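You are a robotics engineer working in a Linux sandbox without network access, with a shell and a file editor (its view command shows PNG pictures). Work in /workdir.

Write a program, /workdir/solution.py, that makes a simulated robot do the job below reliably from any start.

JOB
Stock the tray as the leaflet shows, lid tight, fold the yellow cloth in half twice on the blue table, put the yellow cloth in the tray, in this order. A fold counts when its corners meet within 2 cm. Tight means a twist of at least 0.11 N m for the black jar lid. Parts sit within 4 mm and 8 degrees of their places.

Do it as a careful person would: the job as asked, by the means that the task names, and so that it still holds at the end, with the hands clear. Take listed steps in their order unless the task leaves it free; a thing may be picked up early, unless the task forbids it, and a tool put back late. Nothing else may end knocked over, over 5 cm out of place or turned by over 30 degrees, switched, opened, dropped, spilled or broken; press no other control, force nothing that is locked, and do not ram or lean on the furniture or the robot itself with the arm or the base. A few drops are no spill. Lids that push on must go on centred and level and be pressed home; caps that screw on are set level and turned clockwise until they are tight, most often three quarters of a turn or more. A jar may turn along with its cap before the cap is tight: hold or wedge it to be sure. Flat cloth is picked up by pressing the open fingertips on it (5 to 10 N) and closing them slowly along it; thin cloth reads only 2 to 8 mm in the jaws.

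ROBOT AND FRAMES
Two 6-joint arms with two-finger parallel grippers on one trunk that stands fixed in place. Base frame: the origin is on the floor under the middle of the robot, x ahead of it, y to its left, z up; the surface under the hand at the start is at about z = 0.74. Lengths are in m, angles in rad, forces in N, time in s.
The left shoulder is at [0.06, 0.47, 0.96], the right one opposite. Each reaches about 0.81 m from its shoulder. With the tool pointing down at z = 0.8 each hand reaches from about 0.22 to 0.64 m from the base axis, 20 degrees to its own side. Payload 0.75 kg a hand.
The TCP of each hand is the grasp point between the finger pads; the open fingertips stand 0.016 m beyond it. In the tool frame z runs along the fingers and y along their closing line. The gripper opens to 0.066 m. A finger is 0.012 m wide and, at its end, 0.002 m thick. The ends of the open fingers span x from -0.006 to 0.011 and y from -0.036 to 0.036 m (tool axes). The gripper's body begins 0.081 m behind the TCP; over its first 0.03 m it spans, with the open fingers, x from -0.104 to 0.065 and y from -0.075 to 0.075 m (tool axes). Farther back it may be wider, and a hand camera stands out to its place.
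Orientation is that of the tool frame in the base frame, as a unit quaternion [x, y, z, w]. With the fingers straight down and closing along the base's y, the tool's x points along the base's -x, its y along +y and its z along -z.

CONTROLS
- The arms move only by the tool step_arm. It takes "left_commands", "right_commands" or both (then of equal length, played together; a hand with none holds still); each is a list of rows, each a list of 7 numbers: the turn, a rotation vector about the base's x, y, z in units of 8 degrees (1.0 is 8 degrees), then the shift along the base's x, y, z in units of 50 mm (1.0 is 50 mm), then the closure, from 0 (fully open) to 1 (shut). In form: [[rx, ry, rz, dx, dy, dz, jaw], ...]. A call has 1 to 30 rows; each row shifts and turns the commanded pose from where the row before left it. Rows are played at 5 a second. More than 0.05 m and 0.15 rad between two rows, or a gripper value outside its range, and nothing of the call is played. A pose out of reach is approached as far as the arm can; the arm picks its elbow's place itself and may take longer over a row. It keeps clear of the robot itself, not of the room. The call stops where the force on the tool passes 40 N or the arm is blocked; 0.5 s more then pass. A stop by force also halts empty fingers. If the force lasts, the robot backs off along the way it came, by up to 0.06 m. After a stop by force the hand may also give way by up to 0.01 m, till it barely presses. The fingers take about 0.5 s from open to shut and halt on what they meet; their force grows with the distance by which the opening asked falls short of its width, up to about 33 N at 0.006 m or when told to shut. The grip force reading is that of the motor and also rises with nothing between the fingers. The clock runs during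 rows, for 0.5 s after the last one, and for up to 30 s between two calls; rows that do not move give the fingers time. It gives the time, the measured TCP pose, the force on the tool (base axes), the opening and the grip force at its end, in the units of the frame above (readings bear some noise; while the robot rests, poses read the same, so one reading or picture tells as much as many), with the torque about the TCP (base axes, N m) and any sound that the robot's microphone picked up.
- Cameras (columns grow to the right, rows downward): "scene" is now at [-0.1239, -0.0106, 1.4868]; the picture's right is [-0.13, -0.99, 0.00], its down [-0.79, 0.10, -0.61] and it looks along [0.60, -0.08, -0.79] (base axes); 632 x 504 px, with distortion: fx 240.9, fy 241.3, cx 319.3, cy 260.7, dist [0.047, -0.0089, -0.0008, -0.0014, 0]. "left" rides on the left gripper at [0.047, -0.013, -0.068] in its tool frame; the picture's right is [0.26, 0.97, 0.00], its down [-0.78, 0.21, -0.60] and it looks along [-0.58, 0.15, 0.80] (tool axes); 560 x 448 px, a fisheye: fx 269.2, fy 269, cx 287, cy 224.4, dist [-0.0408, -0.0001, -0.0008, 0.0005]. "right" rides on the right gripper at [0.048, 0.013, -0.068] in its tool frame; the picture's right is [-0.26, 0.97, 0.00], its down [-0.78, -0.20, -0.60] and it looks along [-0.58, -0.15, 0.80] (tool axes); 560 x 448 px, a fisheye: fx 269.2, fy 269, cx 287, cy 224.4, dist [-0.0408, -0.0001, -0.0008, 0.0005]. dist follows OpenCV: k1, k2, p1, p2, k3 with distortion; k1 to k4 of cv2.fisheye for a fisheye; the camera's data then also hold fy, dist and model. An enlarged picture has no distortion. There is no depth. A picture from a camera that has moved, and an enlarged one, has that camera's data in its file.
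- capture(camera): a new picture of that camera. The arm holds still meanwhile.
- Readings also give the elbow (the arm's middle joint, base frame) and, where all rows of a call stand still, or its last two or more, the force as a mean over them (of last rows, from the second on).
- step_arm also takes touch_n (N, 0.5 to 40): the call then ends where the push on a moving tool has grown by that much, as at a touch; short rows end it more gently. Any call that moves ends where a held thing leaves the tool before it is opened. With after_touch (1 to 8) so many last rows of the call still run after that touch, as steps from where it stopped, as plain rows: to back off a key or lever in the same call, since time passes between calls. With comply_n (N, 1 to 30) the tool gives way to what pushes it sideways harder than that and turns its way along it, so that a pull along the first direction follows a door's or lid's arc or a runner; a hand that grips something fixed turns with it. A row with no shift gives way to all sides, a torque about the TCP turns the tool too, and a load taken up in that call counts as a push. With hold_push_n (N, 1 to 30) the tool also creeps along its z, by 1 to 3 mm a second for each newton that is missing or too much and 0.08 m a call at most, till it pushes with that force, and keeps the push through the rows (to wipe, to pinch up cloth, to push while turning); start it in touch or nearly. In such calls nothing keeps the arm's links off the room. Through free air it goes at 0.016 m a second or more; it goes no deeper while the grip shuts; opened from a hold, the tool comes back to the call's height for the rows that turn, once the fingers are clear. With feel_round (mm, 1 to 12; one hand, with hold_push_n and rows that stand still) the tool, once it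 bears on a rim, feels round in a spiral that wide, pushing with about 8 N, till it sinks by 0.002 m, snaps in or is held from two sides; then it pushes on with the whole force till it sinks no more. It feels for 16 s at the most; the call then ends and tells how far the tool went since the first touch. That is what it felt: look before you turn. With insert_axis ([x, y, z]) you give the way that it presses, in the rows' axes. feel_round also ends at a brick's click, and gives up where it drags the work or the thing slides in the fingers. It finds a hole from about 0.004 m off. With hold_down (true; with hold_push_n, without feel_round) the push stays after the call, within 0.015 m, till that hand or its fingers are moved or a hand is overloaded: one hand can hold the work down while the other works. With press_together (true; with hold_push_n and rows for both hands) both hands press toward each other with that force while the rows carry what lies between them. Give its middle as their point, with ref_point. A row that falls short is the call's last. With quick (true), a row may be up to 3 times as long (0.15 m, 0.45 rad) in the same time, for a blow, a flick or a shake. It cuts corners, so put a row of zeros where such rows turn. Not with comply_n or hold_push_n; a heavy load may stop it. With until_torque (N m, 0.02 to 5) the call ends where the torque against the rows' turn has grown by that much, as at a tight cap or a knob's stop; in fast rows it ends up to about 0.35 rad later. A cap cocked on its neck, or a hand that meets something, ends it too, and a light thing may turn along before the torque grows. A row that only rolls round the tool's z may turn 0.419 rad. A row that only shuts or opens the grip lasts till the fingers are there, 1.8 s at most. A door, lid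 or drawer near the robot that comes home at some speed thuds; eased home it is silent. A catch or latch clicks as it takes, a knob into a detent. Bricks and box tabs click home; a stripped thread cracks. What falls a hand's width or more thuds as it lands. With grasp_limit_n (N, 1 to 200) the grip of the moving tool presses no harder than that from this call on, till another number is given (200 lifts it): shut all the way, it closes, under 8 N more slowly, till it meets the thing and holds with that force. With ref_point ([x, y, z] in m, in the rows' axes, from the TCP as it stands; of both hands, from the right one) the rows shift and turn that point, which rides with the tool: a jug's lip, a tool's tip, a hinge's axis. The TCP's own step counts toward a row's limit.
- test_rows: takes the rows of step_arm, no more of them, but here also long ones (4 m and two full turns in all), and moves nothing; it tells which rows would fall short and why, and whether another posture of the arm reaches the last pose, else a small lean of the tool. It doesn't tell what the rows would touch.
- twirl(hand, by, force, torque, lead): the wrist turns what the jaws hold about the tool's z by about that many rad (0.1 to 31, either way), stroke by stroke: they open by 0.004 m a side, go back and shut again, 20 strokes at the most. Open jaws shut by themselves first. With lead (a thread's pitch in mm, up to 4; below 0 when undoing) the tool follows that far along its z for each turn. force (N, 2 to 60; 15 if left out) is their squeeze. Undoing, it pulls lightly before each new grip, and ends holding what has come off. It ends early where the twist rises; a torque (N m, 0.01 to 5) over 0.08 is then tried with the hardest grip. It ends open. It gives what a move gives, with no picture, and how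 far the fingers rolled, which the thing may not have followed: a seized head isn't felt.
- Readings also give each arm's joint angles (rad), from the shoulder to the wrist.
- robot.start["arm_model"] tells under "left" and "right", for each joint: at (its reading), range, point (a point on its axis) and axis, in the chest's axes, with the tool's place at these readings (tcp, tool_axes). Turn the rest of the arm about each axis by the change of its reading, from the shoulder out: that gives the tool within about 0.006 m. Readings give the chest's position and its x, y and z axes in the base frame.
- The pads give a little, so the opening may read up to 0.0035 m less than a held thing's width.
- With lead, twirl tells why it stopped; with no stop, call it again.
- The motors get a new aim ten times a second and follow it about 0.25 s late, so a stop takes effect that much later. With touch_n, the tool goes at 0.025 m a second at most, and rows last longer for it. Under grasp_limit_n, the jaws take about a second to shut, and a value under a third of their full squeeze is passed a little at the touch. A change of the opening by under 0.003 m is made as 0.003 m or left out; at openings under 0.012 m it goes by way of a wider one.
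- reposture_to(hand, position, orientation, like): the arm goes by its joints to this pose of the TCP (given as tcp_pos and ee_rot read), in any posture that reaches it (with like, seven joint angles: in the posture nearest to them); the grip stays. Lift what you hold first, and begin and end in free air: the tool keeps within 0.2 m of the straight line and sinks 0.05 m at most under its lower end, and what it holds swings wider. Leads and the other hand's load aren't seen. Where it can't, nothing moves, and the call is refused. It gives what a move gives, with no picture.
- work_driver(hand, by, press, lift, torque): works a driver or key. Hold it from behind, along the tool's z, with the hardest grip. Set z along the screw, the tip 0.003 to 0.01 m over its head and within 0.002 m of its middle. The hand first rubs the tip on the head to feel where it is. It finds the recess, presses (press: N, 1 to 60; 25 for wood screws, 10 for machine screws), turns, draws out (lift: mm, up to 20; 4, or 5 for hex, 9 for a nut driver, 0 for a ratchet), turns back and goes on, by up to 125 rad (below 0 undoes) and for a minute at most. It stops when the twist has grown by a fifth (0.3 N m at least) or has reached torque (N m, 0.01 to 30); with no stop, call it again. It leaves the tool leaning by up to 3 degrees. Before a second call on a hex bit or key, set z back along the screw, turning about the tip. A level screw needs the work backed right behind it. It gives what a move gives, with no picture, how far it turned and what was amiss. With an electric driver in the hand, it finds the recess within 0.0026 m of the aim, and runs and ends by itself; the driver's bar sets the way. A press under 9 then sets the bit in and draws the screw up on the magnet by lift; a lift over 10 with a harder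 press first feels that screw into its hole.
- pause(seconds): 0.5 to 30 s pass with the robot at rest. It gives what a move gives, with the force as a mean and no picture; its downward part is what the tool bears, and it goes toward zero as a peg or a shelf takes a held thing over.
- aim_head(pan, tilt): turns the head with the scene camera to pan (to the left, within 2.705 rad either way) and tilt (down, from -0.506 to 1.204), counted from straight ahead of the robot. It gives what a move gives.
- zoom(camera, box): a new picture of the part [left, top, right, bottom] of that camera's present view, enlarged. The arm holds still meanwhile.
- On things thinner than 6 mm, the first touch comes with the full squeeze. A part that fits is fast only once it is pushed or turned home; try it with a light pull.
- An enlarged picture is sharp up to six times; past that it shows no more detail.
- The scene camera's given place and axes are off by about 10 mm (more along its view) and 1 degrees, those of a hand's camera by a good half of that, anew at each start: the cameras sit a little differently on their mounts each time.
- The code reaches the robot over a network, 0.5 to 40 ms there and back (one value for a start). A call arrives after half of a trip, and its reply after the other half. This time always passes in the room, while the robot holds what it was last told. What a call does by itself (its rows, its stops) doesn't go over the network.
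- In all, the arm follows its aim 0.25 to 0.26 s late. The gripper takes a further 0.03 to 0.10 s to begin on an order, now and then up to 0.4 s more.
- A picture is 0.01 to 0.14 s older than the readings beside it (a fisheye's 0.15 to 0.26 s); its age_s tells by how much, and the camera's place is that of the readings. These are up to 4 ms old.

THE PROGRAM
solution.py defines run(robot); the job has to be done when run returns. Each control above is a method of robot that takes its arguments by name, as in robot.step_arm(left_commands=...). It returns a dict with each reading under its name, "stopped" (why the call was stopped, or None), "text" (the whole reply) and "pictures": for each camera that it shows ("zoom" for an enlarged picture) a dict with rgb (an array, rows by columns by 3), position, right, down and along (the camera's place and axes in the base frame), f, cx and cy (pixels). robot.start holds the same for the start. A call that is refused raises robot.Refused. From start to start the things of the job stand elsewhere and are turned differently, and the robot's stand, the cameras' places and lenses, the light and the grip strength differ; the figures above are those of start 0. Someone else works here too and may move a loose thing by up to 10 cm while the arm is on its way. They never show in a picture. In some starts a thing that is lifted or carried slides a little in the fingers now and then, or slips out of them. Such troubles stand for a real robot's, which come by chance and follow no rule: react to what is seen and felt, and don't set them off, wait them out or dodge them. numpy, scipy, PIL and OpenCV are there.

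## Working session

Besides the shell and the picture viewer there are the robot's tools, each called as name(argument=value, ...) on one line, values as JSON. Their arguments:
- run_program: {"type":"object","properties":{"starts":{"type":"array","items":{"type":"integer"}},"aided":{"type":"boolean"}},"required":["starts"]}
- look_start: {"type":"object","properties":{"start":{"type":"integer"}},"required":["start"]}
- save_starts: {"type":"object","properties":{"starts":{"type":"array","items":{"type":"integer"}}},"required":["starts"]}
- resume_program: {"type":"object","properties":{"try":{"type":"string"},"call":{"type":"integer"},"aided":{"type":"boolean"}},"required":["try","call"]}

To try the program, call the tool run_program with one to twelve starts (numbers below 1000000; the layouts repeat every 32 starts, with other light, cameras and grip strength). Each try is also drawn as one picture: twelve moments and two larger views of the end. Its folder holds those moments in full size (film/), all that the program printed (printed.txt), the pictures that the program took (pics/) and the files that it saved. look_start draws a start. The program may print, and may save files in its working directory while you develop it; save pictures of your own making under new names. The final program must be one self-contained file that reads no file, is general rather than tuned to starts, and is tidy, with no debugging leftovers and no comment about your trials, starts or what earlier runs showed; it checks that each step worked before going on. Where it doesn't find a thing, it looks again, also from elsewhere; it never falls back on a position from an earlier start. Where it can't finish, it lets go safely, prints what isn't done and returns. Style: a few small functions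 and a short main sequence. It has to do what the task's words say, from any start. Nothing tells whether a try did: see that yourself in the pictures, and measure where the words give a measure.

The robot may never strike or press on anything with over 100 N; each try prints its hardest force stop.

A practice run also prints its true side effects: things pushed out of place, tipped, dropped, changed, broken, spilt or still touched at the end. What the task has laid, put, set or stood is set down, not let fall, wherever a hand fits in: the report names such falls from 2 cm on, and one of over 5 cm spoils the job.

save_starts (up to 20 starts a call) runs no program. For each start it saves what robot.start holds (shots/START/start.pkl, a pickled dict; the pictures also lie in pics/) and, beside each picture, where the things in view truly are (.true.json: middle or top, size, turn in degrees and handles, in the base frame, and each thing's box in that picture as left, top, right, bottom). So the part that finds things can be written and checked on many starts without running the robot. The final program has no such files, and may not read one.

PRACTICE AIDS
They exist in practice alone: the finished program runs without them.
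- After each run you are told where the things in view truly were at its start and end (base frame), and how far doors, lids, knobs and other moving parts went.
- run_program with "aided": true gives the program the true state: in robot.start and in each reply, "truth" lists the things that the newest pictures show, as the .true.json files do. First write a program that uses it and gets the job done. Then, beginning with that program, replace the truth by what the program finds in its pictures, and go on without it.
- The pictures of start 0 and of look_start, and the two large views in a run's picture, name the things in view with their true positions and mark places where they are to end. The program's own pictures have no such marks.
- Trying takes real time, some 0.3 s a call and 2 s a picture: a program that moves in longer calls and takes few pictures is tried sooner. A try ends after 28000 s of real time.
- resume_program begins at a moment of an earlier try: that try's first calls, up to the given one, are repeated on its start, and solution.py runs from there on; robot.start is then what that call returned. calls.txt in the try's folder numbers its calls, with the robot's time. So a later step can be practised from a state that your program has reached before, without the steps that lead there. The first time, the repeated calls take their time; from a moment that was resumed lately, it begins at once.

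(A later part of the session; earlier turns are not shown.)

```bash
cd /workdir; cat > tab.py <<'E'
import json,pickle,glob
for s in range(32):
    th={}
    for c in ('scene','left','right'):
        for t in json.load(open(f'shots/{s}/pics/000_{c}.true.json'))['things']: th.setdefault(t['name'],t)
    d=pickle.load(open(f'shots/{s}/start.pkl','rb'))
    print('---',s,d['left_tcp_pos'],d['right_tcp_pos'],d['text'].split('\n')[-1], d['pictures']['scene']['position'], d['pictures']['scene']['f'],d['pictures']['left']['f'])
    for n,t in sorted(th.items()):
        if 'cloth' in n: print('  ',n,t['centre'],t['top_z'],t['lies_open'],t['own_corners'])
        else: print('  ',n,t.get('centre',t.get('top')),t['size'],t['yaw'],t.get('tilt'))
E
python3 tab.py | cut -c1-200 | head -330
```

```text
--- 0 [0.4031, 0.2341, 0.9892] [0.2725, -0.0946, 1.0592] head pan, tilt: [-0.127, 0.918] [-0.1239 -0.0106  1.4868] 240.9 269.2
   black jar lid [0.501, 0.01, 0.747] [0.046, 0.046, 0.015] -99.0 0
   blue table [0.546, 0.018, 0.74] [0.915, 0.59] 90.0 None
   massage stick [0.475, -0.083, 0.749] [0.022, 0.022, 0.088] -88.0 88
   orange roll-on [0.615, 0.052, 0.775] [0.02, 0.02, 0.07] -66.0 0
   red coupling [0.516, 0.572, 0.748] [0.017, 0.017, 0.046] 90.0 90
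   tester spray [0.358, 0.119, 0.779] [0.03, 0.03, 0.078] 15.0 0
   tray [0.416, -0.282, 0.746] [0.226, 0.226] -90.0 None
   white tester jar [0.428, 0.024, 0.766] [0.044, 0.044, 0.052] -115.0 0
   wooden tray [0.45, -0.282, 0.755] [0.24, 0.308, 0.03] -90.0 0
   yellow cloth [0.541, 0.269, 0.758] 0.801 0.29 [[0.503, 0.198, 0.741], [0.442, 0.336, 0.742], [0.588, 0.251, 0.767], [0.619, 0.146, 0.741]]
--- 1 [0.3447, 0.237, 1.0385] [0.2769, -0.0803, 1.061] head pan, tilt: [0.072, 0.794] [-0.1158  0.0065  1.4974] 323.2 269.2
   black jar lid [0.347, 0.009, 0.747] [0.046, 0.046, 0.015] 91.0 0
   blue table [0.546, 0.018, 0.74] [0.915, 0.59] 90.0 None
   massage stick [0.454, -0.083, 0.749] [0.022, 0.022, 0.088] -62.0 88
   orange roll-on [0.472, 0.031, 0.775] [0.02, 0.02, 0.07] -25.0 0
   tester spray [0.39, 0.119, 0.779] [0.03, 0.03, 0.078] -48.0 0
   tray [0.416, -0.282, 0.746] [0.226, 0.226] -90.0 None
   white tester jar [0.428, 0.22, 0.766] [0.044, 0.044, 0.052] 163.0 0
   wooden tray [0.45, -0.282, 0.755] [0.24, 0.308, 0.03] -90.0 0
   yellow cloth [0.548, 0.353, 0.757] 0.803 0.28 [[0.504, 0.285, 0.741], [0.478, 0.408, 0.769], [0.589, 0.332, 0.768], [0.615, 0.229, 0.742]]
--- 2 [0.3769, 0.1788, 0.9764] [0.3433, -0.0798, 0.9981] head pan, tilt: [0.044, 0.843] [-0.1185  0.0039  1.4931] 283.0 269.2
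   black jar lid [0.459, 0.07, 0.747] [0.046, 0.046, 0.015] -119.0 0
   blue table [0.546, 0.018, 0.74] [0.915, 0.59] 90.0 None
   massage stick [0.412, -0.047, 0.749] [0.022, 0.022, 0.088] -74.0 88
   orange roll-on [0.28, 0.043, 0.775] [0.02, 0.02, 0.07] -27.0 0
   tester spray [0.508, 0.185, 0.779] [0.03, 0.03, 0.078] 75.0 0
   tray [0.416, -0.282, 0.746] [0.226, 0.226] -90.0 None
   tray leaflet [0.746, -0.186, 0.873] [0.42, 0.193, 0.265] -91.0 0
   white tester jar [0.544, 0.084, 0.766] [0.044, 0.044, 0.052] 114.0 0
   wooden tray [0.45, -0.282, 0.755] [0.24, 0.308, 0.03] -90.0 0
   yellow cloth [0.57, 0.298, 0.758] 0.798 0.28 [[0.517, 0.238, 0.741], [0.494, 0.38, 0.742], [0.631, 0.268, 0.755], [0.627, 0.163, 0.741]]
--- 3 [0.2666, 0.1118, 1.0792] [0.3292, -0.1253, 1.022] head pan, tilt: [0.021, 0.831] [-0.1178  0.0018  1.4942] 295.7 269.2
   black jar lid [0.315, 0.026, 0.747] [0.046, 0.046, 0.015] -125.0 0
   blue table [0.546, 0.018, 0.74] [0.915, 0.59] 90.0 None
   massage stick [0.376, -0.092, 0.749] [0.022, 0.022, 0.088] -107.0 88
   orange roll-on [0.492, -0.109, 0.775] [0.02, 0.02, 0.07] 145.0 0
   tester spray [0.442, 0.022, 0.779] [0.03, 0.03, 0.078] -59.0 0
   tray [0.416, -0.282, 0.746] [0.226, 0.226] -90.0 None
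   tray leaflet [0.739, -0.124, 0.873] [0.42, 0.193, 0.265] -89.0 0
   white tester jar [0.498, 0.133, 0.766] [0.044, 0.044, 0.052] 73.0 0
   wooden tray [0.45, -0.282, 0.755] [0.24, 0.308, 0.03] -90.0 0
   yellow cloth [0.529, 0.352, 0.758] 0.803 0.29 [[0.484, 0.29, 0.741], [0.429, 0.433, 0.753], [0.563, 0.338, 0.778], [0.616, 0.258, 0.743]]
--- 4 [0.349, 0.2298, 1.0195] [0.3435, -0.0779, 0.9857] head pan, tilt: [-0.047, 0.763] [-0.1139 -0.0045  1.5005] 291.6 269.2
   black jar lid [0.455, 0.05, 0.747] [0.046, 0.046, 0.015] 119.0 0
   blue table [0.546, 0.018, 0.74] [0.915, 0.59] 90.0 None
   massage stick [0.358, -0.083, 0.749] [0.022, 0.022, 0.088] -127.0 88
   orange roll-on [0.328, 0.053, 0.775] [0.02, 0.02, 0.07] 97.0 0
   tester spray [0.302, 0.171, 0.779] [0.03, 0.03, 0.078] -117.0 0
   tray [0.416, -0.282, 0.746] [0.226, 0.226] -90.0 None
   tray leaflet [0.732, -0.202, 0.873] [0.42, 0.193, 0.265] -90.0 0
   white tester jar [0.551, -0.107, 0.766] [0.044, 0.044, 0.052] 162.0 0
   wooden tray [0.45, -0.282, 0.755] [0.24, 0.308, 0.03] -90.0 0
   yellow cloth [0.563, 0.325, 0.756] 0.798 0.31 [[0.498, 0.278, 0.741], [0.511, 0.428, 0.742], [0.619, 0.298, 0.756], [0.587, 0.2, 0.741]]
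--- 5 [0.4241, 0.3592, 1.0114] [0.283, -0.0573, 1.0531] head pan, tilt: [0.244, 0.979] [-0.13    0.0193  1.4818] 297.7 269.2
   black jar lid [0.341, 0.144, 0.747] [0.046, 0.046, 0.015] -74.0 0
   blue table [0.546, 0.118, 0.74] [0.915, 0.59] 90.0 None
   massage stick [0.405, 0.033, 0.749] [0.022, 0.022, 0.088] -100.0 88
   orange roll-on [0.418, -0.022, 0.775] [0.02, 0.02, 0.07] 173.0 0
   red coupling [0.516, 0.672, 0.748] [0.017, 0.017, 0.046] 90.0 90
   tester spray [0.508, 0.206, 0.779] [0.03, 0.03, 0.078] -122.0 0
   tray [0.416, -0.182, 0.746] [0.226, 0.226] -90.0 None
   white tester jar [0.507, 0.015, 0.766] [0.044, 0.044, 0.052] 103.0 0
   wooden tray [0.45, -0.182, 0.755] [0.24, 0.308, 0.03] -90.0 0
   yellow cloth [0.585, 0.425, 0.758] 0.802 0.26 [[0.574, 0.35, 0.741], [0.493, 0.452, 0.766], [0.609, 0.419, 0.78], [0.707, 0.349, 0.742]]
--- 6 [0.3292, 0.1281, 1.0558] [0.2794, -0.0694, 1.0592] head pan, tilt: [0.009, 0.887] [-1.2120e-01  7.0000e-04  1.4894e+00] 278.8 269.2
   black jar lid [0.475, 0.018, 0.747] [0.046, 0.046, 0.015] -103.0 0
   blue table [0.546, 0.018, 0.74] [0.915, 0.59] 90.0 None
   massage stick [0.479, -0.067, 0.749] [0.022, 0.022, 0.088] -75.0 88
   orange roll-on [0.378, 0.063, 0.775] [0.02, 0.02, 0.07] 120.0 0
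   tester spray [0.434, 0.092, 0.779] [0.03, 0.03, 0.078] -26.0 0
   tray [0.416, -0.282, 0.746] [0.226, 0.226] -90.0 None
   white tester jar [0.568, -0.085, 0.766] [0.044, 0.044, 0.052] 90.0 0
   wooden tray [0.45, -0.282, 0.755] [0.24, 0.308, 0.03] -90.0 0
   yellow cloth [0.518, 0.277, 0.756] 0.793 0.31 [[0.502, 0.188, 0.743], [0.412, 0.301, 0.765], [0.566, 0.277, 0.767], [0.656, 0.215, 0.742]]
--- 7 [0.3823, 0.1662, 0.9763] [0.3928, -0.1382, 0.9751] head pan, tilt: [0.047, 0.737] [-0.1124  0.0045  1.5029] 244.1 269.2
   black jar lid [0.638, 0.079, 0.747] [0.046, 0.046, 0.015] -127.0 0
   massage stick [0.414, -0.114, 0.749] [0.022, 0.022, 0.088] -78.0 88
   orange roll-on [0.417, 0.1, 0.775] [0.02, 0.02, 0.07] 151.0 0
   tester spray [0.513, 0.01, 0.779] [0.03, 0.03, 0.078] -72.0 0
   tray [0.416, -0.282, 0.746] [0.226, 0.226] -90.0 None
   tray leaflet [0.741, -0.202, 0.873] [0.42, 0.193, 0.265] -90.0 0
   white tester jar [0.506, -0.073, 0.766] [0.044, 0.044, 0.052] -52.0 0
   wooden tray [0.45, -0.282, 0.755] [0.24, 0.308, 0.03] -90.0 0
   yellow cloth [0.512, 0.324, 0.758] 0.805 0.26 [[0.459, 0.263, 0.741], [0.446, 0.414, 0.742], [0.565, 0.296, 0.762], [0.548, 0.196, 0.741]]
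--- 8 [0.4235, 0.2802, 1.0384] [0.2836, -0.0503, 1.0686] head pan, tilt: [-0.059, 0.901] [-0.1223 -0.005   1.4881] 235.8 269.2
   black jar lid [0.538, 0.003, 0.747] [0.046, 0.046, 0.015] -108.0 0
   blue table [0.596, 0.068, 0.74] [0.915, 0.59] 90.0 None
   massage stick [0.431, 0.026, 0.749] [0.022, 0.022, 0.088] -119.0 88
   orange roll-on [0.343, 0.042, 0.775] [0.02, 0.02, 0.07] -9.0 0
   tester spray [0.611, 0.081, 0.779] [0.03, 0.03, 0.078] 102.0 0
   tray [0.466, -0.232, 0.746] [0.226, 0.226] -90.0 None
   white tester jar [0.502, 0.214, 0.766] [0.044, 0.044, 0.052] 130.0 0
   wooden tray [0.5, -0.232, 0.755] [0.24, 0.308, 0.03] -90.0 0
   yellow cloth [0.587, 0.379, 0.758] 0.812 0.3 [[0.549, 0.308, 0.741], [0.5, 0.455, 0.741], [0.642, 0.381, 0.771], [0.644, 0.257, 0.741]]
--- 9 [0.3242, 0.1404, 1.0394] [0.3344, -0.1105, 1.0286] head pan, tilt: [-0.014, 0.82] [-1.1710e-01 -1.3000e-03  1.4952e+00] 330.5 269.2
   black jar lid [0.35, -0.015, 0.747] [0.046, 0.046, 0.015] -45.0 0
   blue table [0.546, 0.018, 0.74] [0.915, 0.59] 90.0 None
   massage stick [0.355, -0.115, 0.749] [0.022, 0.022, 0.088] -87.0 88
   orange roll-on [0.507, 0.097, 0.775] [0.02, 0.02, 0.07] 170.0 0
   tester spray [0.511, -0.054, 0.779] [0.03, 0.03, 0.078] 33.0 0
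   tray [0.416, -0.282, 0.746] [0.226, 0.226] -90.0 None
   tray leaflet [0.733, -0.19, 0.873] [0.42, 0.193, 0.265] -93.0 0
   white tester jar [0.433, 0.078, 0.766] [0.044, 0.044, 0.052] -57.0 0
   wooden tray [0.45, -0.282, 0.755] [0.24, 0.308, 0.03] -90.0 0
   yellow cloth [0.519, 0.363, 0.757] 0.792 0.32 [[0.469, 0.302, 0.741], [0.438, 0.446, 0.742], [0.581, 0.344, 0.768], [0.581, 0.221, 0.741]]
--- 10 [0.3546, 0.2206, 1.0728] [0.3373, -0.1019, 0.9858] head pan, tilt: [-0.03, 0.817] [-0.1169 -0.0027  1.4955] 275.1 269.2
   black jar lid [0.42, 0.078, 0.747] [0.046, 0.046, 0.015] 63.0 0
   blue table [0.546, 0.018, 0.74] [0.915, 0.59] 90.0 None
   massage stick [0.374, -0.119, 0.749] [0.022, 0.022, 0.088] -88.0 88
   orange roll-on [0.479, 0.159, 0.775] [0.02, 0.02, 0.07] -95.0 0
   tester spray [0.336, 0.063, 0.779] [0.03, 0.03, 0.078] -10.0 0
   tray [0.416, -0.282, 0.746] [0.226, 0.226] -90.0 None
   tray leaflet [0.73, -0.184, 0.873] [0.42, 0.193, 0.265] -89.0 0
   white tester jar [0.53, 0.08, 0.766] [0.044, 0.044, 0.052] -144.0 0
   wooden tray [0.45, -0.282, 0.755] [0.24, 0.308, 0.03] -90.0 0
   yellow cloth [0.557, 0.35, 0.758] 0.803 0.26 [[0.497, 0.296, 0.741], [0.508, 0.428, 0.767], [0.593, 0.324, 0.776], [0.591, 0.228, 0.742]]
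--- 11 [0.3204, 0.1482, 1.0284] [0.2795, -0.0705, 1.0483] head pan, tilt: [-0.068, 1.0] [-0.1294 -0.0053  1.4801] 248.0 269.2
   black jar lid [0.382, 0.143, 0.747] [0.046, 0.046, 0.015] -176.0 0
   blue table [0.546, 0.018, 0.74] [0.915, 0.59] 90.0 None
   massage stick [0.363, -0.04, 0.749] [0.022, 0.022, 0.088] -94.0 88
   orange roll-on [0.508, -0.128, 0.775] [0.02, 0.02, 0.07] -154.0 0
   tester spray [0.563, 0.013, 0.779] [0.03, 0.03, 0.078] 95.0 0
   tray [0.416, -0.282, 0.746] [0.226, 0.226] -90.0 None
   white tester jar [0.469, 0.085, 0.766] [0.044, 0.044, 0.052] -35.0 0
   wooden tray [0.45, -0.282, 0.755] [0.24, 0.308, 0.03] -90.0 0
   yellow cloth [0.57, 0.308, 0.757] 0.807 0.29 [[0.504, 0.264, 0.741], [0.556, 0.415, 0.744], [0.585, 0.276, 0.767], [0.592, 0.162, 0.743]]
--- 12 [0.4369, 0.2884, 1.0233] [0.2814, -0.0611, 1.0415] head pan, tilt: [-0.009, 0.918] [-1.2330e-01 -7.0000e-04  1.4867e+00] 328.8 269.2
   black jar lid [0.463, 0.118, 0.747] [0.046, 0.046, 0.015] -25.0 0
   blue table [0.546, 0.018, 0.74] [0.915, 0.59] 90.0 None
   massage stick [0.479, -0.024, 0.749] [0.022, 0.022, 0.088] -113.0 88
   orange roll-on [0.315, 0.107, 0.775] [0.02, 0.02, 0.07] -156.0 0
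   red coupling [0.516, 0.572, 0.748] [0.017, 0.017, 0.046] 90.0 90
   tester spray [0.573, 0.106, 0.779] [0.03, 0.03, 0.078] -86.0 0
   tray [0.416, -0.282, 0.746] [0.226, 0.226] -90.0 None
   white tester jar [0.387, 0.266, 0.766] [0.044, 0.044, 0.052] 139.0 0
   wooden tray [0.45, -0.282, 0.755] [0.24, 0.308, 0.03] -90.0 0
   yellow cloth [0.474, 0.326, 0.759] 0.818 0.29 [[0.442, 0.251, 0.741], [0.391, 0.398, 0.742], [0.521, 0.323, 0.774], [0.528, 0.203, 0.743]]
   yellow plug [0.624, 0.573, 0.746] [0.013, 0.013, 0.044] 90.0 90
--- 13 [0.3845, 0.1603, 0.9838] [0.3315, -0.1192, 1.0201] head pan, tilt: [0.094, 0.958] [-0.1264  0.0075  1.4834] 274.4 269.2
   black jar lid [0.293, -0.068, 0.747] [0.046, 0.046, 0.015] -70.0 0
   blue table [0.546, 0.018, 0.74] [0.915, 0.59] 90.0 None
   massage stick [0.49, -0.044, 0.749] [0.022, 0.022, 0.088] -61.0 88
   orange roll-on [0.366, -0.017, 0.775] [0.02, 0.02, 0.07] 150.0 0
   tester spray [0.498, -0.118, 0.779] [0.03, 0.03, 0.078] -117.0 0
   tray [0.416, -0.282, 0.746] [0.226, 0.226] -90.0 None
   tray leaflet [0.73, -0.172, 0.873] [0.42, 0.193, 0.265] -90.0 0
   white tester jar [0.518, 0.048, 0.766] [0.044, 0.044, 0.052] 12.0 0
   wooden tray [0.45, -0.282, 0.755] [0.24, 0.308, 0.03] -90.0 0
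   yellow cloth [0.565, 0.259, 0.759] 0.815 0.29 [[0.509, 0.194, 0.741], [0.493, 0.339, 0.741], [0.626, 0.24, 0.756], [0.58, 0.129, 0.742]]
--- 14 [0.3815, 0.1691, 0.9882] [0.2736, -0.0921, 1.0532] head pan, tilt: [0.002, 0.983] [-1.2790e-01  1.0000e-04  1.4814e+00] 260.5 269.2
   black jar lid [0.554, 0.027, 0.747] [0.046, 0.046, 0.015] 133.0 0
   blue table [0.546, 0.018, 0.74] [0.915, 0.59] 90.0 None
   massage stick [0.494, -0.103, 0.749] [0.022, 0.022, 0.088] -87.0 88
   orange roll-on [0.488, -0.028, 0.775] [0.02, 0.02, 0.07] -157.0 0
   tester spray [0.488, 0.066, 0.779] [0.03, 0.03, 0.078] -15.0 0
   tray [0.416, -0.282, 0.746] [0.226, 0.226] -90.0 None
   white tester jar [0.397, 0.121, 0.766] [0.044, 0.044, 0.052] 169.0 0
   wooden tray [0.45, -0.282, 0.755] [0.24, 0.308, 0.03] -90.0 0
   yellow cloth [0.562, 0.341, 0.757] 0.799 0.28 [[0.507, 0.279, 0.741], [0.502, 0.444, 0.75], [0.606, 0.308, 0.761], [0.616, 0.208, 0.743]]
--- 15 [0.3595, 0.2133, 1.0363] [0.3291, -0.1262, 0.9878] head pan, tilt: [-0.03, 0.909] [-0.1227 -0.0025  1.4874] 254.6 269.2
   black jar lid [0.305, -0.01, 0.747] [0.046, 0.046, 0.015] 37.0 0
   blue table [0.546, 0.018, 0.74] [0.915, 0.59] 90.0 None
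   massage stick [0.471, -0.04, 0.749] [0.022, 0.022, 0.088] -98.0 88
   orange roll-on [0.391, 0.055, 0.775] [0.02, 0.02, 0.07] -76.0 0
   tester spray [0.615, 0.053, 0.779] [0.03, 0.03, 0.078] 109.0 0
   tray [0.416, -0.282, 0.746] [0.226, 0.226] -90.0 None
   tray leaflet [0.744, -0.205, 0.873] [0.42, 0.193, 0.265] -92.0 0
   white tester jar [0.372, 0.169, 0.766] [0.044, 0.044, 0.052] 59.0 0
   wooden tray [0.45, -0.282, 0.755] [0.24, 0.308, 0.03] -90.0 0
   yellow cloth [0.559, 0.315, 0.756] 0.792 0.3 [[0.497, 0.262, 0.741], [0.506, 0.425, 0.742], [0.609, 0.279, 0.759], [0.608, 0.175, 0.741]]
--- 16 [0.3537, 0.221, 1.0315] [0.328, -0.1279, 1.0173] head pan, tilt: [0.084, 0.82] [-0.1174  0.0076  1.4952] 309.9 269.2
   black jar lid [0.437, 0.038, 0.747] [0.046, 0.046, 0.015] -38.0 0
   blue table [0.546, 0.018, 0.74] [0.915, 0.59] 90.0 None
   massage stick [0.361, -0.092, 0.749] [0.022, 0.022, 0.088] -118.0 88
   orange roll-on [0.466, 0.108, 0.775] [0.02, 0.02, 0.07] -169.0 0
   tester spray [0.482, -0.07, 0.779] [0.03, 0.03, 0.078] -114.0 0
   tray [0.416, -0.282, 0.746] [0.226, 0.226] -90.0 None
   tray leaflet [0.736, -0.192, 0.873] [0.42, 0.193, 0.265] -93.0 0
   white tester jar [0.555, -0.018, 0.766] [0.044, 0.044, 0.052] -40.0 0
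   wooden tray [0.45, -0.282, 0.755] [0.24, 0.308, 0.03] -90.0 0
   yellow cloth [0.528, 0.27, 0.756] 0.802 0.29 [[0.458, 0.225, 0.743], [0.499, 0.365, 0.742], [0.58, 0.241, 0.757], [0.546, 0.135, 0.745]]
--- 17 [0.3266, 0.1341, 1.0246] [0.2788, -0.0731, 1.0627] head pan, tilt: [-0.016, 0.805] [-1.1620e-01 -1.4000e-03  1.4965e+00] 321.4 269.2
   black jar lid [0.523, 0.029, 0.747] [0.046, 0.046, 0.015] 117.0 0
   blue table [0.546, 0.018, 0.74] [0.915, 0.59] 90.0 None
   massage stick [0.408, -0.086, 0.749] [0.022, 0.022, 0.088] -76.0 88
   orange roll-on [0.525, -0.053, 0.775] [0.02, 0.02, 0.07] 78.0 0
   tester spray [0.395, 0.083, 0.779] [0.03, 0.03, 0.078] 4.0 0
   tray [0.416, -0.282, 0.746] [0.226, 0.226] -90.0 None
   white tester jar [0.355, -0.017, 0.766] [0.044, 0.044, 0.052] -62.0 0
   wooden tray [0.45, -0.282, 0.755] [0.24, 0.308, 0.03] -90.0 0
   yellow cloth [0.566, 0.311, 0.759] 0.816 0.28 [[0.493, 0.277, 0.742], [0.515, 0.412, 0.742], [0.612, 0.283, 0.766], [0.571, 0.196, 0.741]]
--- 18 [0.2803, 0.0672, 1.06] [0.2668, -0.1103, 1.0769] head pan, tilt: [-0.108, 0.731] [-0.1126 -0.0103  1.5035] 242.0 269.2
   black jar lid [0.521, -0.062, 0.747] [0.046, 0.046, 0.015] -28.0 0
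   blue table [0.546, -0.032, 0.74] [0.915, 0.59] 90.0 None
   massage stick [0.412, -0.151, 0.749] [0.022, 0.022, 0.088] -123.0 88
   orange roll-on [0.379, -0.088, 0.775] [0.02, 0.02, 0.07] 86.0 0
   tester spray [0.495, -0.16, 0.779] [0.03, 0.03, 0.078] -116.0 0
   tray [0.416, -0.332, 0.746] [0.226, 0.226] -90.0 None
   white tester jar [0.57, 0.025, 0.766] [0.044, 0.044, 0.052] -174.0 0
   yellow cloth [0.515, 0.242, 0.757] 0.809 0.29 [[0.45, 0.182, 0.741], [0.457, 0.339, 0.743], [0.566, 0.229, 0.756], [0.565, 0.132, 0.741]]
--- 19 [0.4478, 0.3261, 1.0098] [0.2827, -0.0566, 1.0598] head pan, tilt: [0.178, 0.853] [-0.1204  0.0156  1.4923] 264.9 269.2
   black jar lid [0.419, 0.208, 0.747] [0.046, 0.046, 0.015] 124.0 0
   blue table [0.546, 0.068, 0.74] [0.915, 0.59] 90.0 None
   massage stick [0.501, -0.01, 0.749] [0.022, 0.022, 0.088] -110.0 88
   orange roll-on [0.425, 0.106, 0.775] [0.02, 0.02, 0.07] 142.0 0
   red coupling [0.516, 0.622, 0.748] [0.017, 0.017, 0.046] 90.0 90
   tester spray [0.29, 0.131, 0.779] [0.03, 0.03, 0.078] -52.0 0
   tray [0.416, -0.232, 0.746] [0.226, 0.226] -90.0 None
   white tester jar [0.483, 0.062, 0.766] [0.044, 0.044, 0.052] -27.0 0
   wooden tray [0.45, -0.232, 0.755] [0.24, 0.308, 0.03] -90.0 0
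   yellow cloth [0.532, 0.38, 0.759] 0.801 0.3 [[0.508, 0.302, 0.741], [0.423, 0.427, 0.742], [0.548, 0.379, 0.788], [0.635, 0.287, 0.741]]
   yellow plug [0.624, 0.623, 0.746] [0.013, 0.013, 0.044] 90.0 90
--- 20 [0.3943, 0.2082, 0.9857] [0.2745, -0.0888, 1.0776] head pan, tilt: [-0.033, 0.778] [-0.1147 -0.0031  1.499 ] 236.4 269.2
   black jar lid [0.546, -0.047, 0.747] [0.046, 0.046, 0.015] -119.0 0
   blue table [0.546, 0.018, 0.74] [0.915, 0.59] 90.0 None
   massage stick [0.503, -0.119, 0.749] [0.022, 0.022, 0.088] -104.0 88
   orange roll-on [0.375, -0.005, 0.775] [0.02, 0.02, 0.07] 151.0 0
   tester spray [0.389, 0.111, 0.779] [0.03, 0.03, 0.078] -164.0 0
   tray [0.416, -0.282, 0.746] [0.226, 0.226] -90.0 None
   white tester jar [0.48, 0.061, 0.766] [0.044, 0.044, 0.052] -20.0 0
   wooden tray [0.45, -0.282, 0.755] [0.24, 0.308, 0.03] -90.0 0
   yellow cloth [0.527, 0.377, 0.758] 0.807 0.28 [[0.468, 0.322, 0.741], [0.461, 0.465, 0.742], [0.565, 0.34, 0.77], [0.551, 0.245, 0.741]]
--- 21 [0.3163, 0.1576, 1.0755] [0.3216, -0.1452, 1.0108] head pan, tilt: [0.007, 1.033] [-1.3170e-01  5.0000e-04  1.4775e+00] 288.0 269.2
   black jar lid [0.523, -0.05, 0.747] [0.046, 0.046, 0.015] -160.0 0
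   blue table [0.546, 0.018, 0.74] [0.915, 0.59] 90.0 None
   massage stick [0.371, -0.096, 0.749] [0.022, 0.022, 0.088] -57.0 88
   orange roll-on [0.587, -0.061, 0.775] [0.02, 0.02, 0.07] 72.0 0
   tester spray [0.468, 0.039, 0.779] [0.03, 0.03, 0.078] -94.0 0
   tray [0.416, -0.282, 0.746] [0.226, 0.226] -90.0 None
   tray leaflet [0.727, -0.126, 0.873] [0.42, 0.193, 0.265] -87.0 0
   white tester jar [0.324, 0.017, 0.766] [0.044, 0.044, 0.052] -77.0 0
   wooden tray [0.45, -0.282, 0.755] [0.24, 0.308, 0.03] -90.0 0
   yellow cloth [0.551, 0.333, 0.758] 0.8 0.28 [[0.486, 0.287, 0.742], [0.496, 0.43, 0.743], [0.584, 0.319, 0.774], [0.608, 0.209, 0.743]]
--- 22 [0.3233, 0.1419, 0.9987] [0.2781, -0.0758, 1.0529] head pan, tilt: [0.14, 0.929] [-0.1248  0.0115  1.4859] 283.2 269.2
   black jar lid [0.576, -0.104, 0.747] [0.046, 0.046, 0.015] -17.0 0
   blue table [0.596, 0.018, 0.74] [0.915, 0.59] 90.0 None
   massage stick [0.435, -0.09, 0.749] [0.022, 0.022, 0.088] -56.0 88
   orange roll-on [0.545, 0.153, 0.775] [0.02, 0.02, 0.07] -170.0 0
   tester spray [0.444, 0.144, 0.779] [0.03, 0.03, 0.078] 176.0 0
   tray [0.466, -0.282, 0.746] [0.226, 0.226] -90.0 None
   white tester jar [0.499, 0.01, 0.766] [0.044, 0.044, 0.052] -136.0 0
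   yellow cloth [0.602, 0.344, 0.757] 0.8 0.3 [[0.551, 0.283, 0.741], [0.54, 0.451, 0.746], [0.644, 0.32, 0.76], [0.657, 0.205, 0.741]]
--- 23 [0.3677, 0.1986, 1.0246] [0.2827, -0.0577, 1.0571] head pan, tilt: [0.08, 0.916] [-0.1235  0.0067  1.4869] 321.9 269.2
   black jar lid [0.399, 0.058, 0.747] [0.046, 0.046, 0.015] -150.0 0
   blue table [0.596, 0.068, 0.74] [0.915, 0.59] 90.0 None
   massage stick [0.438, -0.044, 0.749] [0.022, 0.022, 0.088] -82.0 88
   orange roll-on [0.521, -0.084, 0.775] [0.02, 0.02, 0.07] -91.0 0
   tester spray [0.499, 0.106, 0.779] [0.03, 0.03, 0.078] -46.0 0
   tray [0.466, -0.232, 0.746] [0.226, 0.226] -90.0 None
   white tester jar [0.608, 0.054, 0.766] [0.044, 0.044, 0.052] 172.0 0
   wooden tray [0.5, -0.232, 0.755] [0.24, 0.308, 0.03] -90.0 0
   yellow cloth [0.521, 0.32, 0.757] 0.799 0.27 [[0.477, 0.246, 0.741], [0.449, 0.397, 0.742], [0.565, 0.298, 0.772], [0.585, 0.22, 0.741]]
--- 24 [0.3211, 0.1467, 1.0183] [0.2757, -0.0859, 1.0543] head pan, tilt: [0.096, 0.857] [-0.1196  0.0084  1.492 ] 311.2 269.2
   black jar lid [0.307, -0.066, 0.747] [0.046, 0.046, 0.015] -142.0 0
   massage stick [0.399, -0.024, 0.749] [0.022, 0.022, 0.088] -90.0 88
   orange roll-on [0.451, 0.102, 0.775] [0.02, 0.02, 0.07] -18.0 0
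   tester spray [0.539, -0.108, 0.779] [0.03, 0.03, 0.078] -29.0 0
   tray [0.416, -0.282, 0.746] [0.226, 0.226] -90.0 None
   white tester jar [0.509, 0.019, 0.766] [0.044, 0.044, 0.052] 63.0 0
   wooden tray [0.45, -0.282, 0.755] [0.24, 0.308, 0.03] -90.0 0
   yellow cloth [0.486, 0.333, 0.758] 0.798 0.29 [[0.445, 0.266, 0.741], [0.401, 0.409, 0.742], [0.545, 0.304, 0.762], [0.564, 0.208, 0.741]]
--- 25 [0.3643, 0.2038, 1.003] [0.3384, -0.098, 1.0107] head pan, tilt: [0.04, 0.908] [-0.1227  0.0033  1.4875] 292.4 269.2
   black jar lid [0.379, 0.158, 0.747] [0.046, 0.046, 0.015] 163.0 0
   blue table [0.546, 0.018, 0.74] [0.915, 0.59] 90.0 None
   massage stick [0.471, -0.075, 0.749] [0.022, 0.022, 0.088] -58.0 88
   orange roll-on [0.578, 0.002, 0.775] [0.02, 0.02, 0.07] 154.0 0
   tester spray [0.297, 0.156, 0.779] [0.03, 0.03, 0.078] -161.0 0
   tray [0.416, -0.282, 0.746] [0.226, 0.226] -90.0 None
   white tester jar [0.379, 0.008, 0.766] [0.044, 0.044, 0.052] -20.0 0
   wooden tray [0.45, -0.282, 0.755] [0.24, 0.308, 0.03] -90.0 0
   yellow cloth [0.604, 0.329, 0.757] 0.81 0.29 [[0.521, 0.295, 0.743], [0.561, 0.43, 0.743], [0.644, 0.297, 0.77], [0.586, 0.219, 0.741]]
--- 26 [0.3501, 0.2276, 1.0573] [0.333, -0.1154, 1.0056] head pan, tilt: [0.091, 0.831] [-0.118   0.008   1.4942] 309.5 269.2
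   black jar lid [0.521, -0.109, 0.747] [0.046, 0.046, 0.015] -24.0 0
   blue table [0.546, 0.018, 0.74] [0.915, 0.59] 90.0 None
   massage stick [0.365, -0.05, 0.749] [0.022, 0.022, 0.088] -69.0 88
   orange roll-on [0.413, 0.01, 0.775] [0.02, 0.02, 0.07] -100.0 0
   tester spray [0.435, 0.211, 0.779] [0.03, 0.03, 0.078] -68.0 0
   tray [0.416, -0.282, 0.746] [0.226, 0.226] -90.0 None
   tray leaflet [0.732, -0.131, 0.873] [0.42, 0.193, 0.265] -88.0 0
   white tester jar [0.468, 0.084, 0.766] [0.044, 0.044, 0.052] -102.0 0
   wooden tray [0.45, -0.282, 0.755] [0.24, 0.308, 0.03] -90.0 0
   yellow cloth [0.559, 0.321, 0.757] 0.799 0.3 [[0.504, 0.259, 0.741], [0.48, 0.405, 0.742], [0.62, 0.305, 0.764], [0.616, 0.224, 0.741]]
--- 27 [0.3585, 0.2142, 1.0513] [0.3385, -0.0975, 0.9739] head pan, tilt: [-0.059, 0.99] [-0.1286 -0.0047  1.4808] 279.6 269.2
   black jar lid [0.302, 0.192, 0.747] [0.046, 0.046, 0.015] -166.0 0
   blue table [0.546, 0.018, 0.74] [0.915, 0.59] 90.0 None
   massage stick [0.359, -0.033, 0.749] [0.022, 0.022, 0.088] -114.0 88
   orange roll-on [0.526, -0.001, 0.775] [0.02, 0.02, 0.07] -77.0 0
   tester spray [0.569, 0.072, 0.779] [0.03, 0.03, 0.078] 177.0 0
   tray [0.416, -0.282, 0.746] [0.226, 0.226] -90.0 None
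   tray leaflet [0.745, -0.161, 0.873] [0.42, 0.193, 0.265] -89.0 0
   white tester jar [0.384, 0.052, 0.766] [0.044, 0.044, 0.052] -50.0 0
   wooden tray [0.45, -0.282, 0.755] [0.24, 0.308, 0.03] -90.0 0
   yellow cloth [0.563, 0.347, 0.759] 0.802 0.32 [[0.53, 0.283, 0.741], [0.473, 0.414, 0.762], [0.609, 0.356, 0.784], [0.671, 0.239, 0.741]]
--- 28 [0.3191, 0.1526, 1.0277] [0.3292, -0.1264, 1.0316] head pan, tilt: [0.042, 0.969] [-0.127   0.0034  1.4825] 300.8 269.2
   black jar lid [0.643, 0.101, 0.747] [0.046, 0.046, 0.015] 75.0 0
   blue table [0.546, 0.018, 0.74] [0.915, 0.59] 90.0 None
   massage stick [0.352, -0.075, 0.749] [0.022, 0.022, 0.088] -115.0 88
   orange roll-on [0.346, 0.172, 0.775] [0.02, 0.02, 0.07] 111.0 0
   tester spray [0.545, 0.019, 0.779] [0.03, 0.03, 0.078] -60.0 0
   tray [0.416, -0.282, 0.746] [0.226, 0.226] -90.0 None
   tray leaflet [0.727, -0.185, 0.873] [0.42, 0.193, 0.265] -92.0 0
   white tester jar [0.449, -0.001, 0.766] [0.044, 0.044, 0.052] -36.0 0
   wooden tray [0.45, -0.282, 0.755] [0.24, 0.308, 0.03] -90.0 0
   yellow cloth [0.49, 0.308, 0.756] 0.802 0.31 [[0.457, 0.234, 0.741], [0.393, 0.344, 0.767], [0.536, 0.298, 0.769], [0.586, 0.191, 0.741]]
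--- 29 [0.3185, 0.1527, 1.0666] [0.3234, -0.1409, 1.0217] head pan, tilt: [0.0, 0.949] [-0.1255  0.      1.484 ] 241.7 269.2
   black jar lid [0.325, 0.052, 0.747] [0.046, 0.046, 0.015] -62.0 0
   blue table [0.546, 0.018, 0.74] [0.915, 0.59] 90.0 None
   massage stick [0.384, -0.12, 0.749] [0.022, 0.022, 0.088] -73.0 88
   orange roll-on [0.604, 0.045, 0.775] [0.02, 0.02, 0.07] -89.0 0
   tester spray [0.487, 0.057, 0.779] [0.03, 0.03, 0.078] 71.0 0
   tray [0.416, -0.282, 0.746] [0.226, 0.226] -90.0 None
   white tester jar [0.489, -0.107, 0.766] [0.044, 0.044, 0.052] -71.0 0
   wooden tray [0.45, -0.282, 0.755] [0.24, 0.308, 0.03] -90.0 0
   yellow cloth [0.567, 0.266, 0.757] 0.801 0.29 [[0.554, 0.187, 0.741], [0.49, 0.304, 0.766], [0.61, 0.26, 0.773], [0.685, 0.167, 0.741]]
--- 30 [0.3616, 0.2079, 1.0078] [0.2792, -0.0729, 1.0837] head pan, tilt: [0.042, 0.721] [-0.1116  0.0039  1.5044] 249.7 269.2
   black jar lid [0.448, 0.041, 0.747] [0.046, 0.046, 0.015] -157.0 0
   blue table [0.546, 0.018, 0.74] [0.915, 0.59] 90.0 None
   massage stick [0.395, -0.104, 0.749] [0.022, 0.022, 0.088] -65.0 88
   orange roll-on [0.291, 0.155, 0.775] [0.02, 0.02, 0.07] -163.0 0
   tester spray [0.514, -0.098, 0.779] [0.03, 0.03, 0.078] -96.0 0
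   tray [0.416, -0.282, 0.746] [0.226, 0.226] -90.0 None
   white tester jar [0.561, 0.021, 0.766] [0.044, 0.044, 0.052] 1.0 0
   wooden tray [0.45, -0.282, 0.755] [0.24, 0.308, 0.03] -90.0 0
   yellow cloth [0.503, 0.327, 0.757] 0.807 0.31 [[0.486, 0.253, 0.741], [0.395, 0.379, 0.747], [0.551, 0.339, 0.757], [0.619, 0.23, 0.742]]
--- 31 [0.3313, 0.1217, 1.0046] [0.3375, -0.0987, 0.983] head pan, tilt: [-0.033, 0.89] [-0.1214 -0.0029  1.4892] 276.0 269.2
   black jar lid [0.403, 0.112, 0.747] [0.046, 0.046, 0.015] -34.0 0
   blue table [0.546, 0.018, 0.74] [0.915, 0.59] 90.0 None
   massage stick [0.385, -0.015, 0.749] [0.022, 0.022, 0.088] -116.0 88
   orange roll-on [0.474, -0.12, 0.775] [0.02, 0.02, 0.07] -160.0 0
```

```bash
cd /workdir; cat > solution.py <<'E'
import numpy as np, os, time
from scipy.spatial.transform import Rotation as R
def run(robot):
    print(os.getcwd(), os.listdir('.'))
    print([a for a in dir(robot) if not a.startswith('_')])
    t=time.time()
    r=robot.step_arm(left_commands=[[0,0,0,-0.2,0.5,0.3,0]]*6,right_commands=[[0,0,0,0.1,-1.0,0.1,0]]*6)
    print(r['text'], r['pictures'].keys(), time.time()-t)
    r=robot.aim_head(pan=-0.1,tilt=0.8)
    print(r['text'], r['pictures'].keys(), time.time()-t)
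    r=robot.capture(camera='scene')
    print(r['text'], r['pictures'].keys(), time.time()-t)
    cam=r['pictures']['scene']
    def px(p):
        d=np.array(p)-cam['position']
        return cam['cx']+cam['f']*(d@cam['right'])/(d@cam['along']), cam['cy']+cam['f']*(d@cam['down'])/(d@cam['along'])
    for p,w in (([0.74,-0.18,0.87],80),([0.74,-0.08,0.87],45),([0.74,-0.28,0.87],45),([0.45,-0.28,0.75],70),([0.45,0.05,0.75],70),([0.55,0.33,0.75],60)):
        u,v=px(p)
        r=robot.zoom(camera='scene',box=[int(u-w),int(v-w*.8),int(u+w),int(v+w*.8)])
        print(r['text'], {k:(v if k!='rgb' else v.shape) for k,v in r['pictures']['zoom'].items()}, time.time()-t)
E
```

```text
(no output)
```

run_program(starts=[1])

```text
start 1: the program crashed; ended at 0 s after 1 calls; force stops 0; side effects: none; picture: runs/004_start1/film.png
truly, at the start (base frame, m): white tester jar middle [0.428, 0.22, 0.766], turned 163.0 degrees; tester spray middle [0.39, 0.119, 0.779], turned -48.0 degrees; orange roll-on middle [0.472, 0.031, 0.775], turned -25.0 degrees; massage stick middle [0.454, -0.083, 0.749], turned -62.0 degrees; black jar lid middle [0.347, 0.009, 0.747], turned 91.0 degrees; yellow cloth middle [0.548, 0.353, 0.757], its own corners [[0.504, 0.285, 0.741], [0.478, 0.408, 0.769], [0.589, 0.332, 0.768], [0.615, 0.229, 0.742]], 28% lying open; blue table top [0.546, 0.018, 0.74], turned 90.0 degrees; tray top [0.416, -0.282, 0.746], turned -90.0 degrees; wooden tray middle [0.45, -0.282, 0.755], turned -90.0 degrees
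truly, at the end (base frame, m): white tester jar middle [0.428, 0.22, 0.766], turned 163.0 degrees; tester spray middle [0.39, 0.119, 0.779], turned -48.0 degrees; orange roll-on middle [0.472, 0.031, 0.775], turned -25.0 degrees; massage stick middle [0.454, -0.083, 0.749], turned -62.0 degrees; black jar lid middle [0.347, 0.009, 0.747], turned 91.0 degrees; yellow cloth middle [0.548, 0.353, 0.757], its own corners [[0.504, 0.285, 0.741], [0.478, 0.408, 0.769], [0.589, 0.332, 0.768], [0.615, 0.229, 0.742]], 28% lying open; blue table top [0.546, 0.018, 0.74], turned 90.0 degrees; tray top [0.416, -0.282, 0.746], turned -90.0 degrees; wooden tray middle [0.45, -0.282, 0.755], turned -90.0 degrees
/workdir/runs/004_start1 ['.link', 'solution.py', 'printed.txt', 'pics']
['Refused', 'start']
Traceback (most recent call last):
  File "solution.py", line 7, in run
    r=robot.step_arm(left_commands=[[0,0,0,-0.2,0.5,0.3,0]]*6,right_commands=[[0,0,0,0.1,-1.0,0.1,0]]*6)
Refused: row 1 steps farther than a row can; nothing moved
```

```bash
cd /workdir; sed -i 's/\[0,0,0,0.1,-1.0,0.1,0\]\]\*6/[0,0,0,0.1,-0.9,0.1,0]]*7/; s/0.5,0.3,0\]\]\*6/0.5,0.3,0]]*7/' solution.py
```

```text
(no output)
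```

run_program(starts=[1])

```text
start 1: the program ran to its end; ended at 3 s after 9 calls; force stops 0; side effects: none; picture: runs/005_start1/film.png
truly, at the start (base frame, m): white tester jar middle [0.428, 0.22, 0.766], turned 163.0 degrees; tester spray middle [0.39, 0.119, 0.779], turned -48.0 degrees; orange roll-on middle [0.472, 0.031, 0.775], turned -25.0 degrees; massage stick middle [0.454, -0.083, 0.749], turned -62.0 degrees; black jar lid middle [0.347, 0.009, 0.747], turned 91.0 degrees; yellow cloth middle [0.548, 0.353, 0.757], its own corners [[0.504, 0.285, 0.741], [0.478, 0.408, 0.769], [0.589, 0.332, 0.768], [0.615, 0.229, 0.742]], 28% lying open; blue table top [0.546, 0.018, 0.74], turned 90.0 degrees; tray top [0.416, -0.282, 0.746], turned -90.0 degrees; wooden tray middle [0.45, -0.282, 0.755], turned -90.0 degrees
truly, at the end (base frame, m): white tester jar middle [0.428, 0.22, 0.766], turned 163.0 degrees; tester spray middle [0.39, 0.119, 0.779], turned -48.0 degrees; orange roll-on middle [0.472, 0.031, 0.775], turned -25.0 degrees; massage stick middle [0.454, -0.083, 0.749], turned -62.0 degrees; black jar lid middle [0.347, 0.009, 0.747], turned 91.0 degrees; yellow cloth middle [0.548, 0.353, 0.757], its own corners [[0.504, 0.285, 0.741], [0.478, 0.408, 0.769], [0.589, 0.332, 0.768], [0.615, 0.229, 0.742]], 28% lying open; blue table top [0.546, 0.018, 0.74], turned 90.0 degrees; tray top [0.416, -0.282, 0.746], turned -90.0 degrees; spray carton middle [0.346, -0.56, 0.756], turned -6.0 degrees; wooden tray middle [0.45, -0.282, 0.755], turned -90.0 degrees; soap middle [0.461, -0.56, 0.75], turned -6.0 degrees
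]
left_elbow: [0.001, 0.4859, 1.26]
right_tcp_pos: [0.313, -0.3942, 1.0998]
right_ee_rot: [-0.003, 1.0, 0.002, -0.009]
right_ft_force: [5.6, 2.0, 3.1]
right_ft_torque: [0.1, -0.18, -0.02]
right_grip_width: 0.0661
right_grip_force: 0.0
right_joint angles: [0.284, -0.297, 0.0, 1.749, 0.009, 1.705, 0.281]
right_elbow: [0.0299, -0.479, 1.2639]
chest position: [0.0001, -0.0001, 0.9601]
chest axes: [[1.0, 0.0, 0.0], [0.0, 1.0, 0.0], [0.0, 0.0, 1.0]]
head pan, tilt: [-0.098, 0.799] dict_keys([]) 2.9402499198913574
taken dict_keys(['scene']) 4.234889984130859
3.96 times; it has an f, cx and cy of its own {'position': array([-0.1162, -0.0089,  1.4971]), 'right': array([-0.0976, -0.9952,  0.    ]), 'down': array([-0.7133,  0.0699, -0.6974]), 'along': array([ 0.694 , -0.0681, -0.7167]), 'f': 1280.8, 'cx': 214.5, 'cy': 478.7, 'age_s': 0.11, 'rgb': (504, 632, 3)} 5.042240619659424
7.03 times; it has an f, cx and cy of its own {'position': array([-0.1162, -0.0089,  1.4971]), 'right': array([-0.0976, -0.9952,  0.    ]), 'down': array([-0.7133,  0.07  , -0.6974]), 'along': array([ 0.694 , -0.0681, -0.7167]), 'f': 2271.8, 'cx': 346.0, 'cy': 641.6, 'age_s': 0.117, 'rgb': (504, 632, 3)} 5.7852818965911865
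7.04 times; it has an f, cx and cy of its own {'position': array([-0.1162, -0.0089,  1.4971]), 'right': array([-0.0976, -0.9952,  0.    ]), 'down': array([-0.7133,  0.07  , -0.6974]), 'along': array([ 0.694 , -0.0681, -0.7167]), 'f': 2276.8, 'cx': -75.0, 'cy': 662.9, 'age_s': 0.1, 'rgb': (504, 632, 3)} 6.506078481674194
4.52 times; it has an f, cx and cy of its own {'position': array([-0.1162, -0.0089,  1.4971]), 'right': array([-0.0976, -0.9952,  0.    ]), 'down': array([-0.7133,  0.07  , -0.6974]), 'along': array([ 0.694 , -0.0681, -0.7167]), 'f': 1460.2, 'cx': -10.1, 'cy': 102.4, 'age_s': 0.097, 'rgb': (504, 632, 3)} 7.389641523361206
4.52 times; it has an f, cx and cy of its own {'position': array([-0.1162, -0.0089,  1.4971]), 'right': array([-0.0976, -0.9952,  0.    ]), 'down': array([-0.7133,  0.07  , -0.6974]), 'along': array([ 0.694 , -0.0681, -0.7167]), 'f': 1462.4, 'cx': 496.5, 'cy': 61.6, 'age_s': 0.114, 'rgb': (504, 632, 3)} 8.167365074157715
5.28 times; it has an f, cx and cy of its own {'position': array([-0.1162, -0.0089,  1.4971]), 'right': array([-0.0976, -0.9952,  0.    ]), 'down': array([-0.7133,  0.07  , -0.6974]), 'along': array([ 0.694 , -0.0681, -0.7167]), 'f': 1707.1, 'cx': 1015.0, 'cy': 135.1, 'age_s': 0.097, 'rgb': (504, 632, 3)} 8.997389316558838
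```

```bash
cd /workdir; ls -R runs/005_start1; head -40 runs/005_start1/printed.txt; cat runs/005_start1/calls.txt
```

```text
runs/005_start1:
calls.txt
film
film.png
pics
printed.txt
solution.py

runs/005_start1/film:
00_0s.png
01_0s.png
02_0s.png
03_3s.png
04_3s.png
05_3s.png
06_3s.png
07_3s.png
08_3s.png
09_3s.png
10_3s.png
11_3s.png

runs/005_start1/pics:
000_left.json
000_left.png
000_right.json
000_right.png
000_scene.json
000_scene.png
003_scene.json
003_scene.png
004_zoom.json
004_zoom.png
005_zoom.json
005_zoom.png
006_zoom.json
006_zoom.png
007_zoom.json
007_zoom.png
008_zoom.json
008_zoom.png
009_zoom.json
009_zoom.png
/workdir/runs/005_start1 ['.link', 'solution.py', 'printed.txt', 'pics']
['Refused', 'start']
time: 2.0
left_tcp_pos: [0.276, 0.4107, 1.1412]
left_ee_rot: [0.001, 1.0, 0.002, -0.01]
left_ft_force: [-0.5, -0.6, -3.8]
left_ft_torque: [-0.12, -0.13, -0.02]
left_grip_width: 0.0661
left_grip_force: 0.0
left_joint angles: [0.267, -0.396, 0.0, 1.693, 0.002, 1.866, 0.264]
left_elbow: [0.001, 0.4859, 1.26]
right_tcp_pos: [0.3133, -0.3941, 1.1]
right_ee_rot: [-0.002, 1.0, 0.002, -0.008]
right_ft_force: [6.9, 1.9, 2.5]
right_ft_torque: [0.16, -0.22, -0.01]
right_grip_width: 0.0661
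right_grip_force: 0.1
right_joint angles: [0.284, -0.297, 0.0, 1.749, 0.009, 1.705, 0.281]
right_elbow: [0.0311, -0.4791, 1.264]
left joints allow a turn about the tool's z of: [3.316, -2.793]
right joints allow a turn about the tool's z of: [2.793, -3.316]
chest position: [0.0001, -0.0001, 0.9601]
chest axes: [[1.0, 0.0, 0.0], [0.0, 1.0, 0.0], [0.0, 0.0, 1.0]]
head pan, tilt: [0.072, 0.794] dict_keys([]) 1.9775316715240479
time: 3.1
left_tcp_pos: [0.2757, 0.411, 1.1421]
left_ee_rot: [0.002, 1.0, 0.002, -0.01]
left_ft_force: [1.2, -1.1, -4.2]
left_ft_torque: [-0.07, -0.19, 0.0]
left_grip_width: 0.0661
left_grip_force: 0.1
left_joint angles: [0.265, -0.396, 0.0, 1.689, 0.002, 1.868, 0.262]
left_elbow: [0.001, 0.4859, 1.26]
right_tcp_pos: [0.313, -0.3942, 1.0998]
right_ee_rot: [-0.003, 1.0, 0.002, -0.009]
right_ft_force: [5.6, 2.0, 3.1]
right_ft_torque: [0.1, -0.18, -0.02]
right_grip_width: 0.0661
right_grip_force: 0.0
right_joint angles: [0.284, -0.297, 0.0, 1.749, 0.009, 1.705, 0.281]
1 2.0 s step_arm
2 3.1 s aim_head
3 3.1 s capture
4 3.2 s zoom
5 3.2 s zoom
6 3.3 s zoom
7 3.3 s zoom
8 3.3 s zoom
9 3.4 s zoom
```

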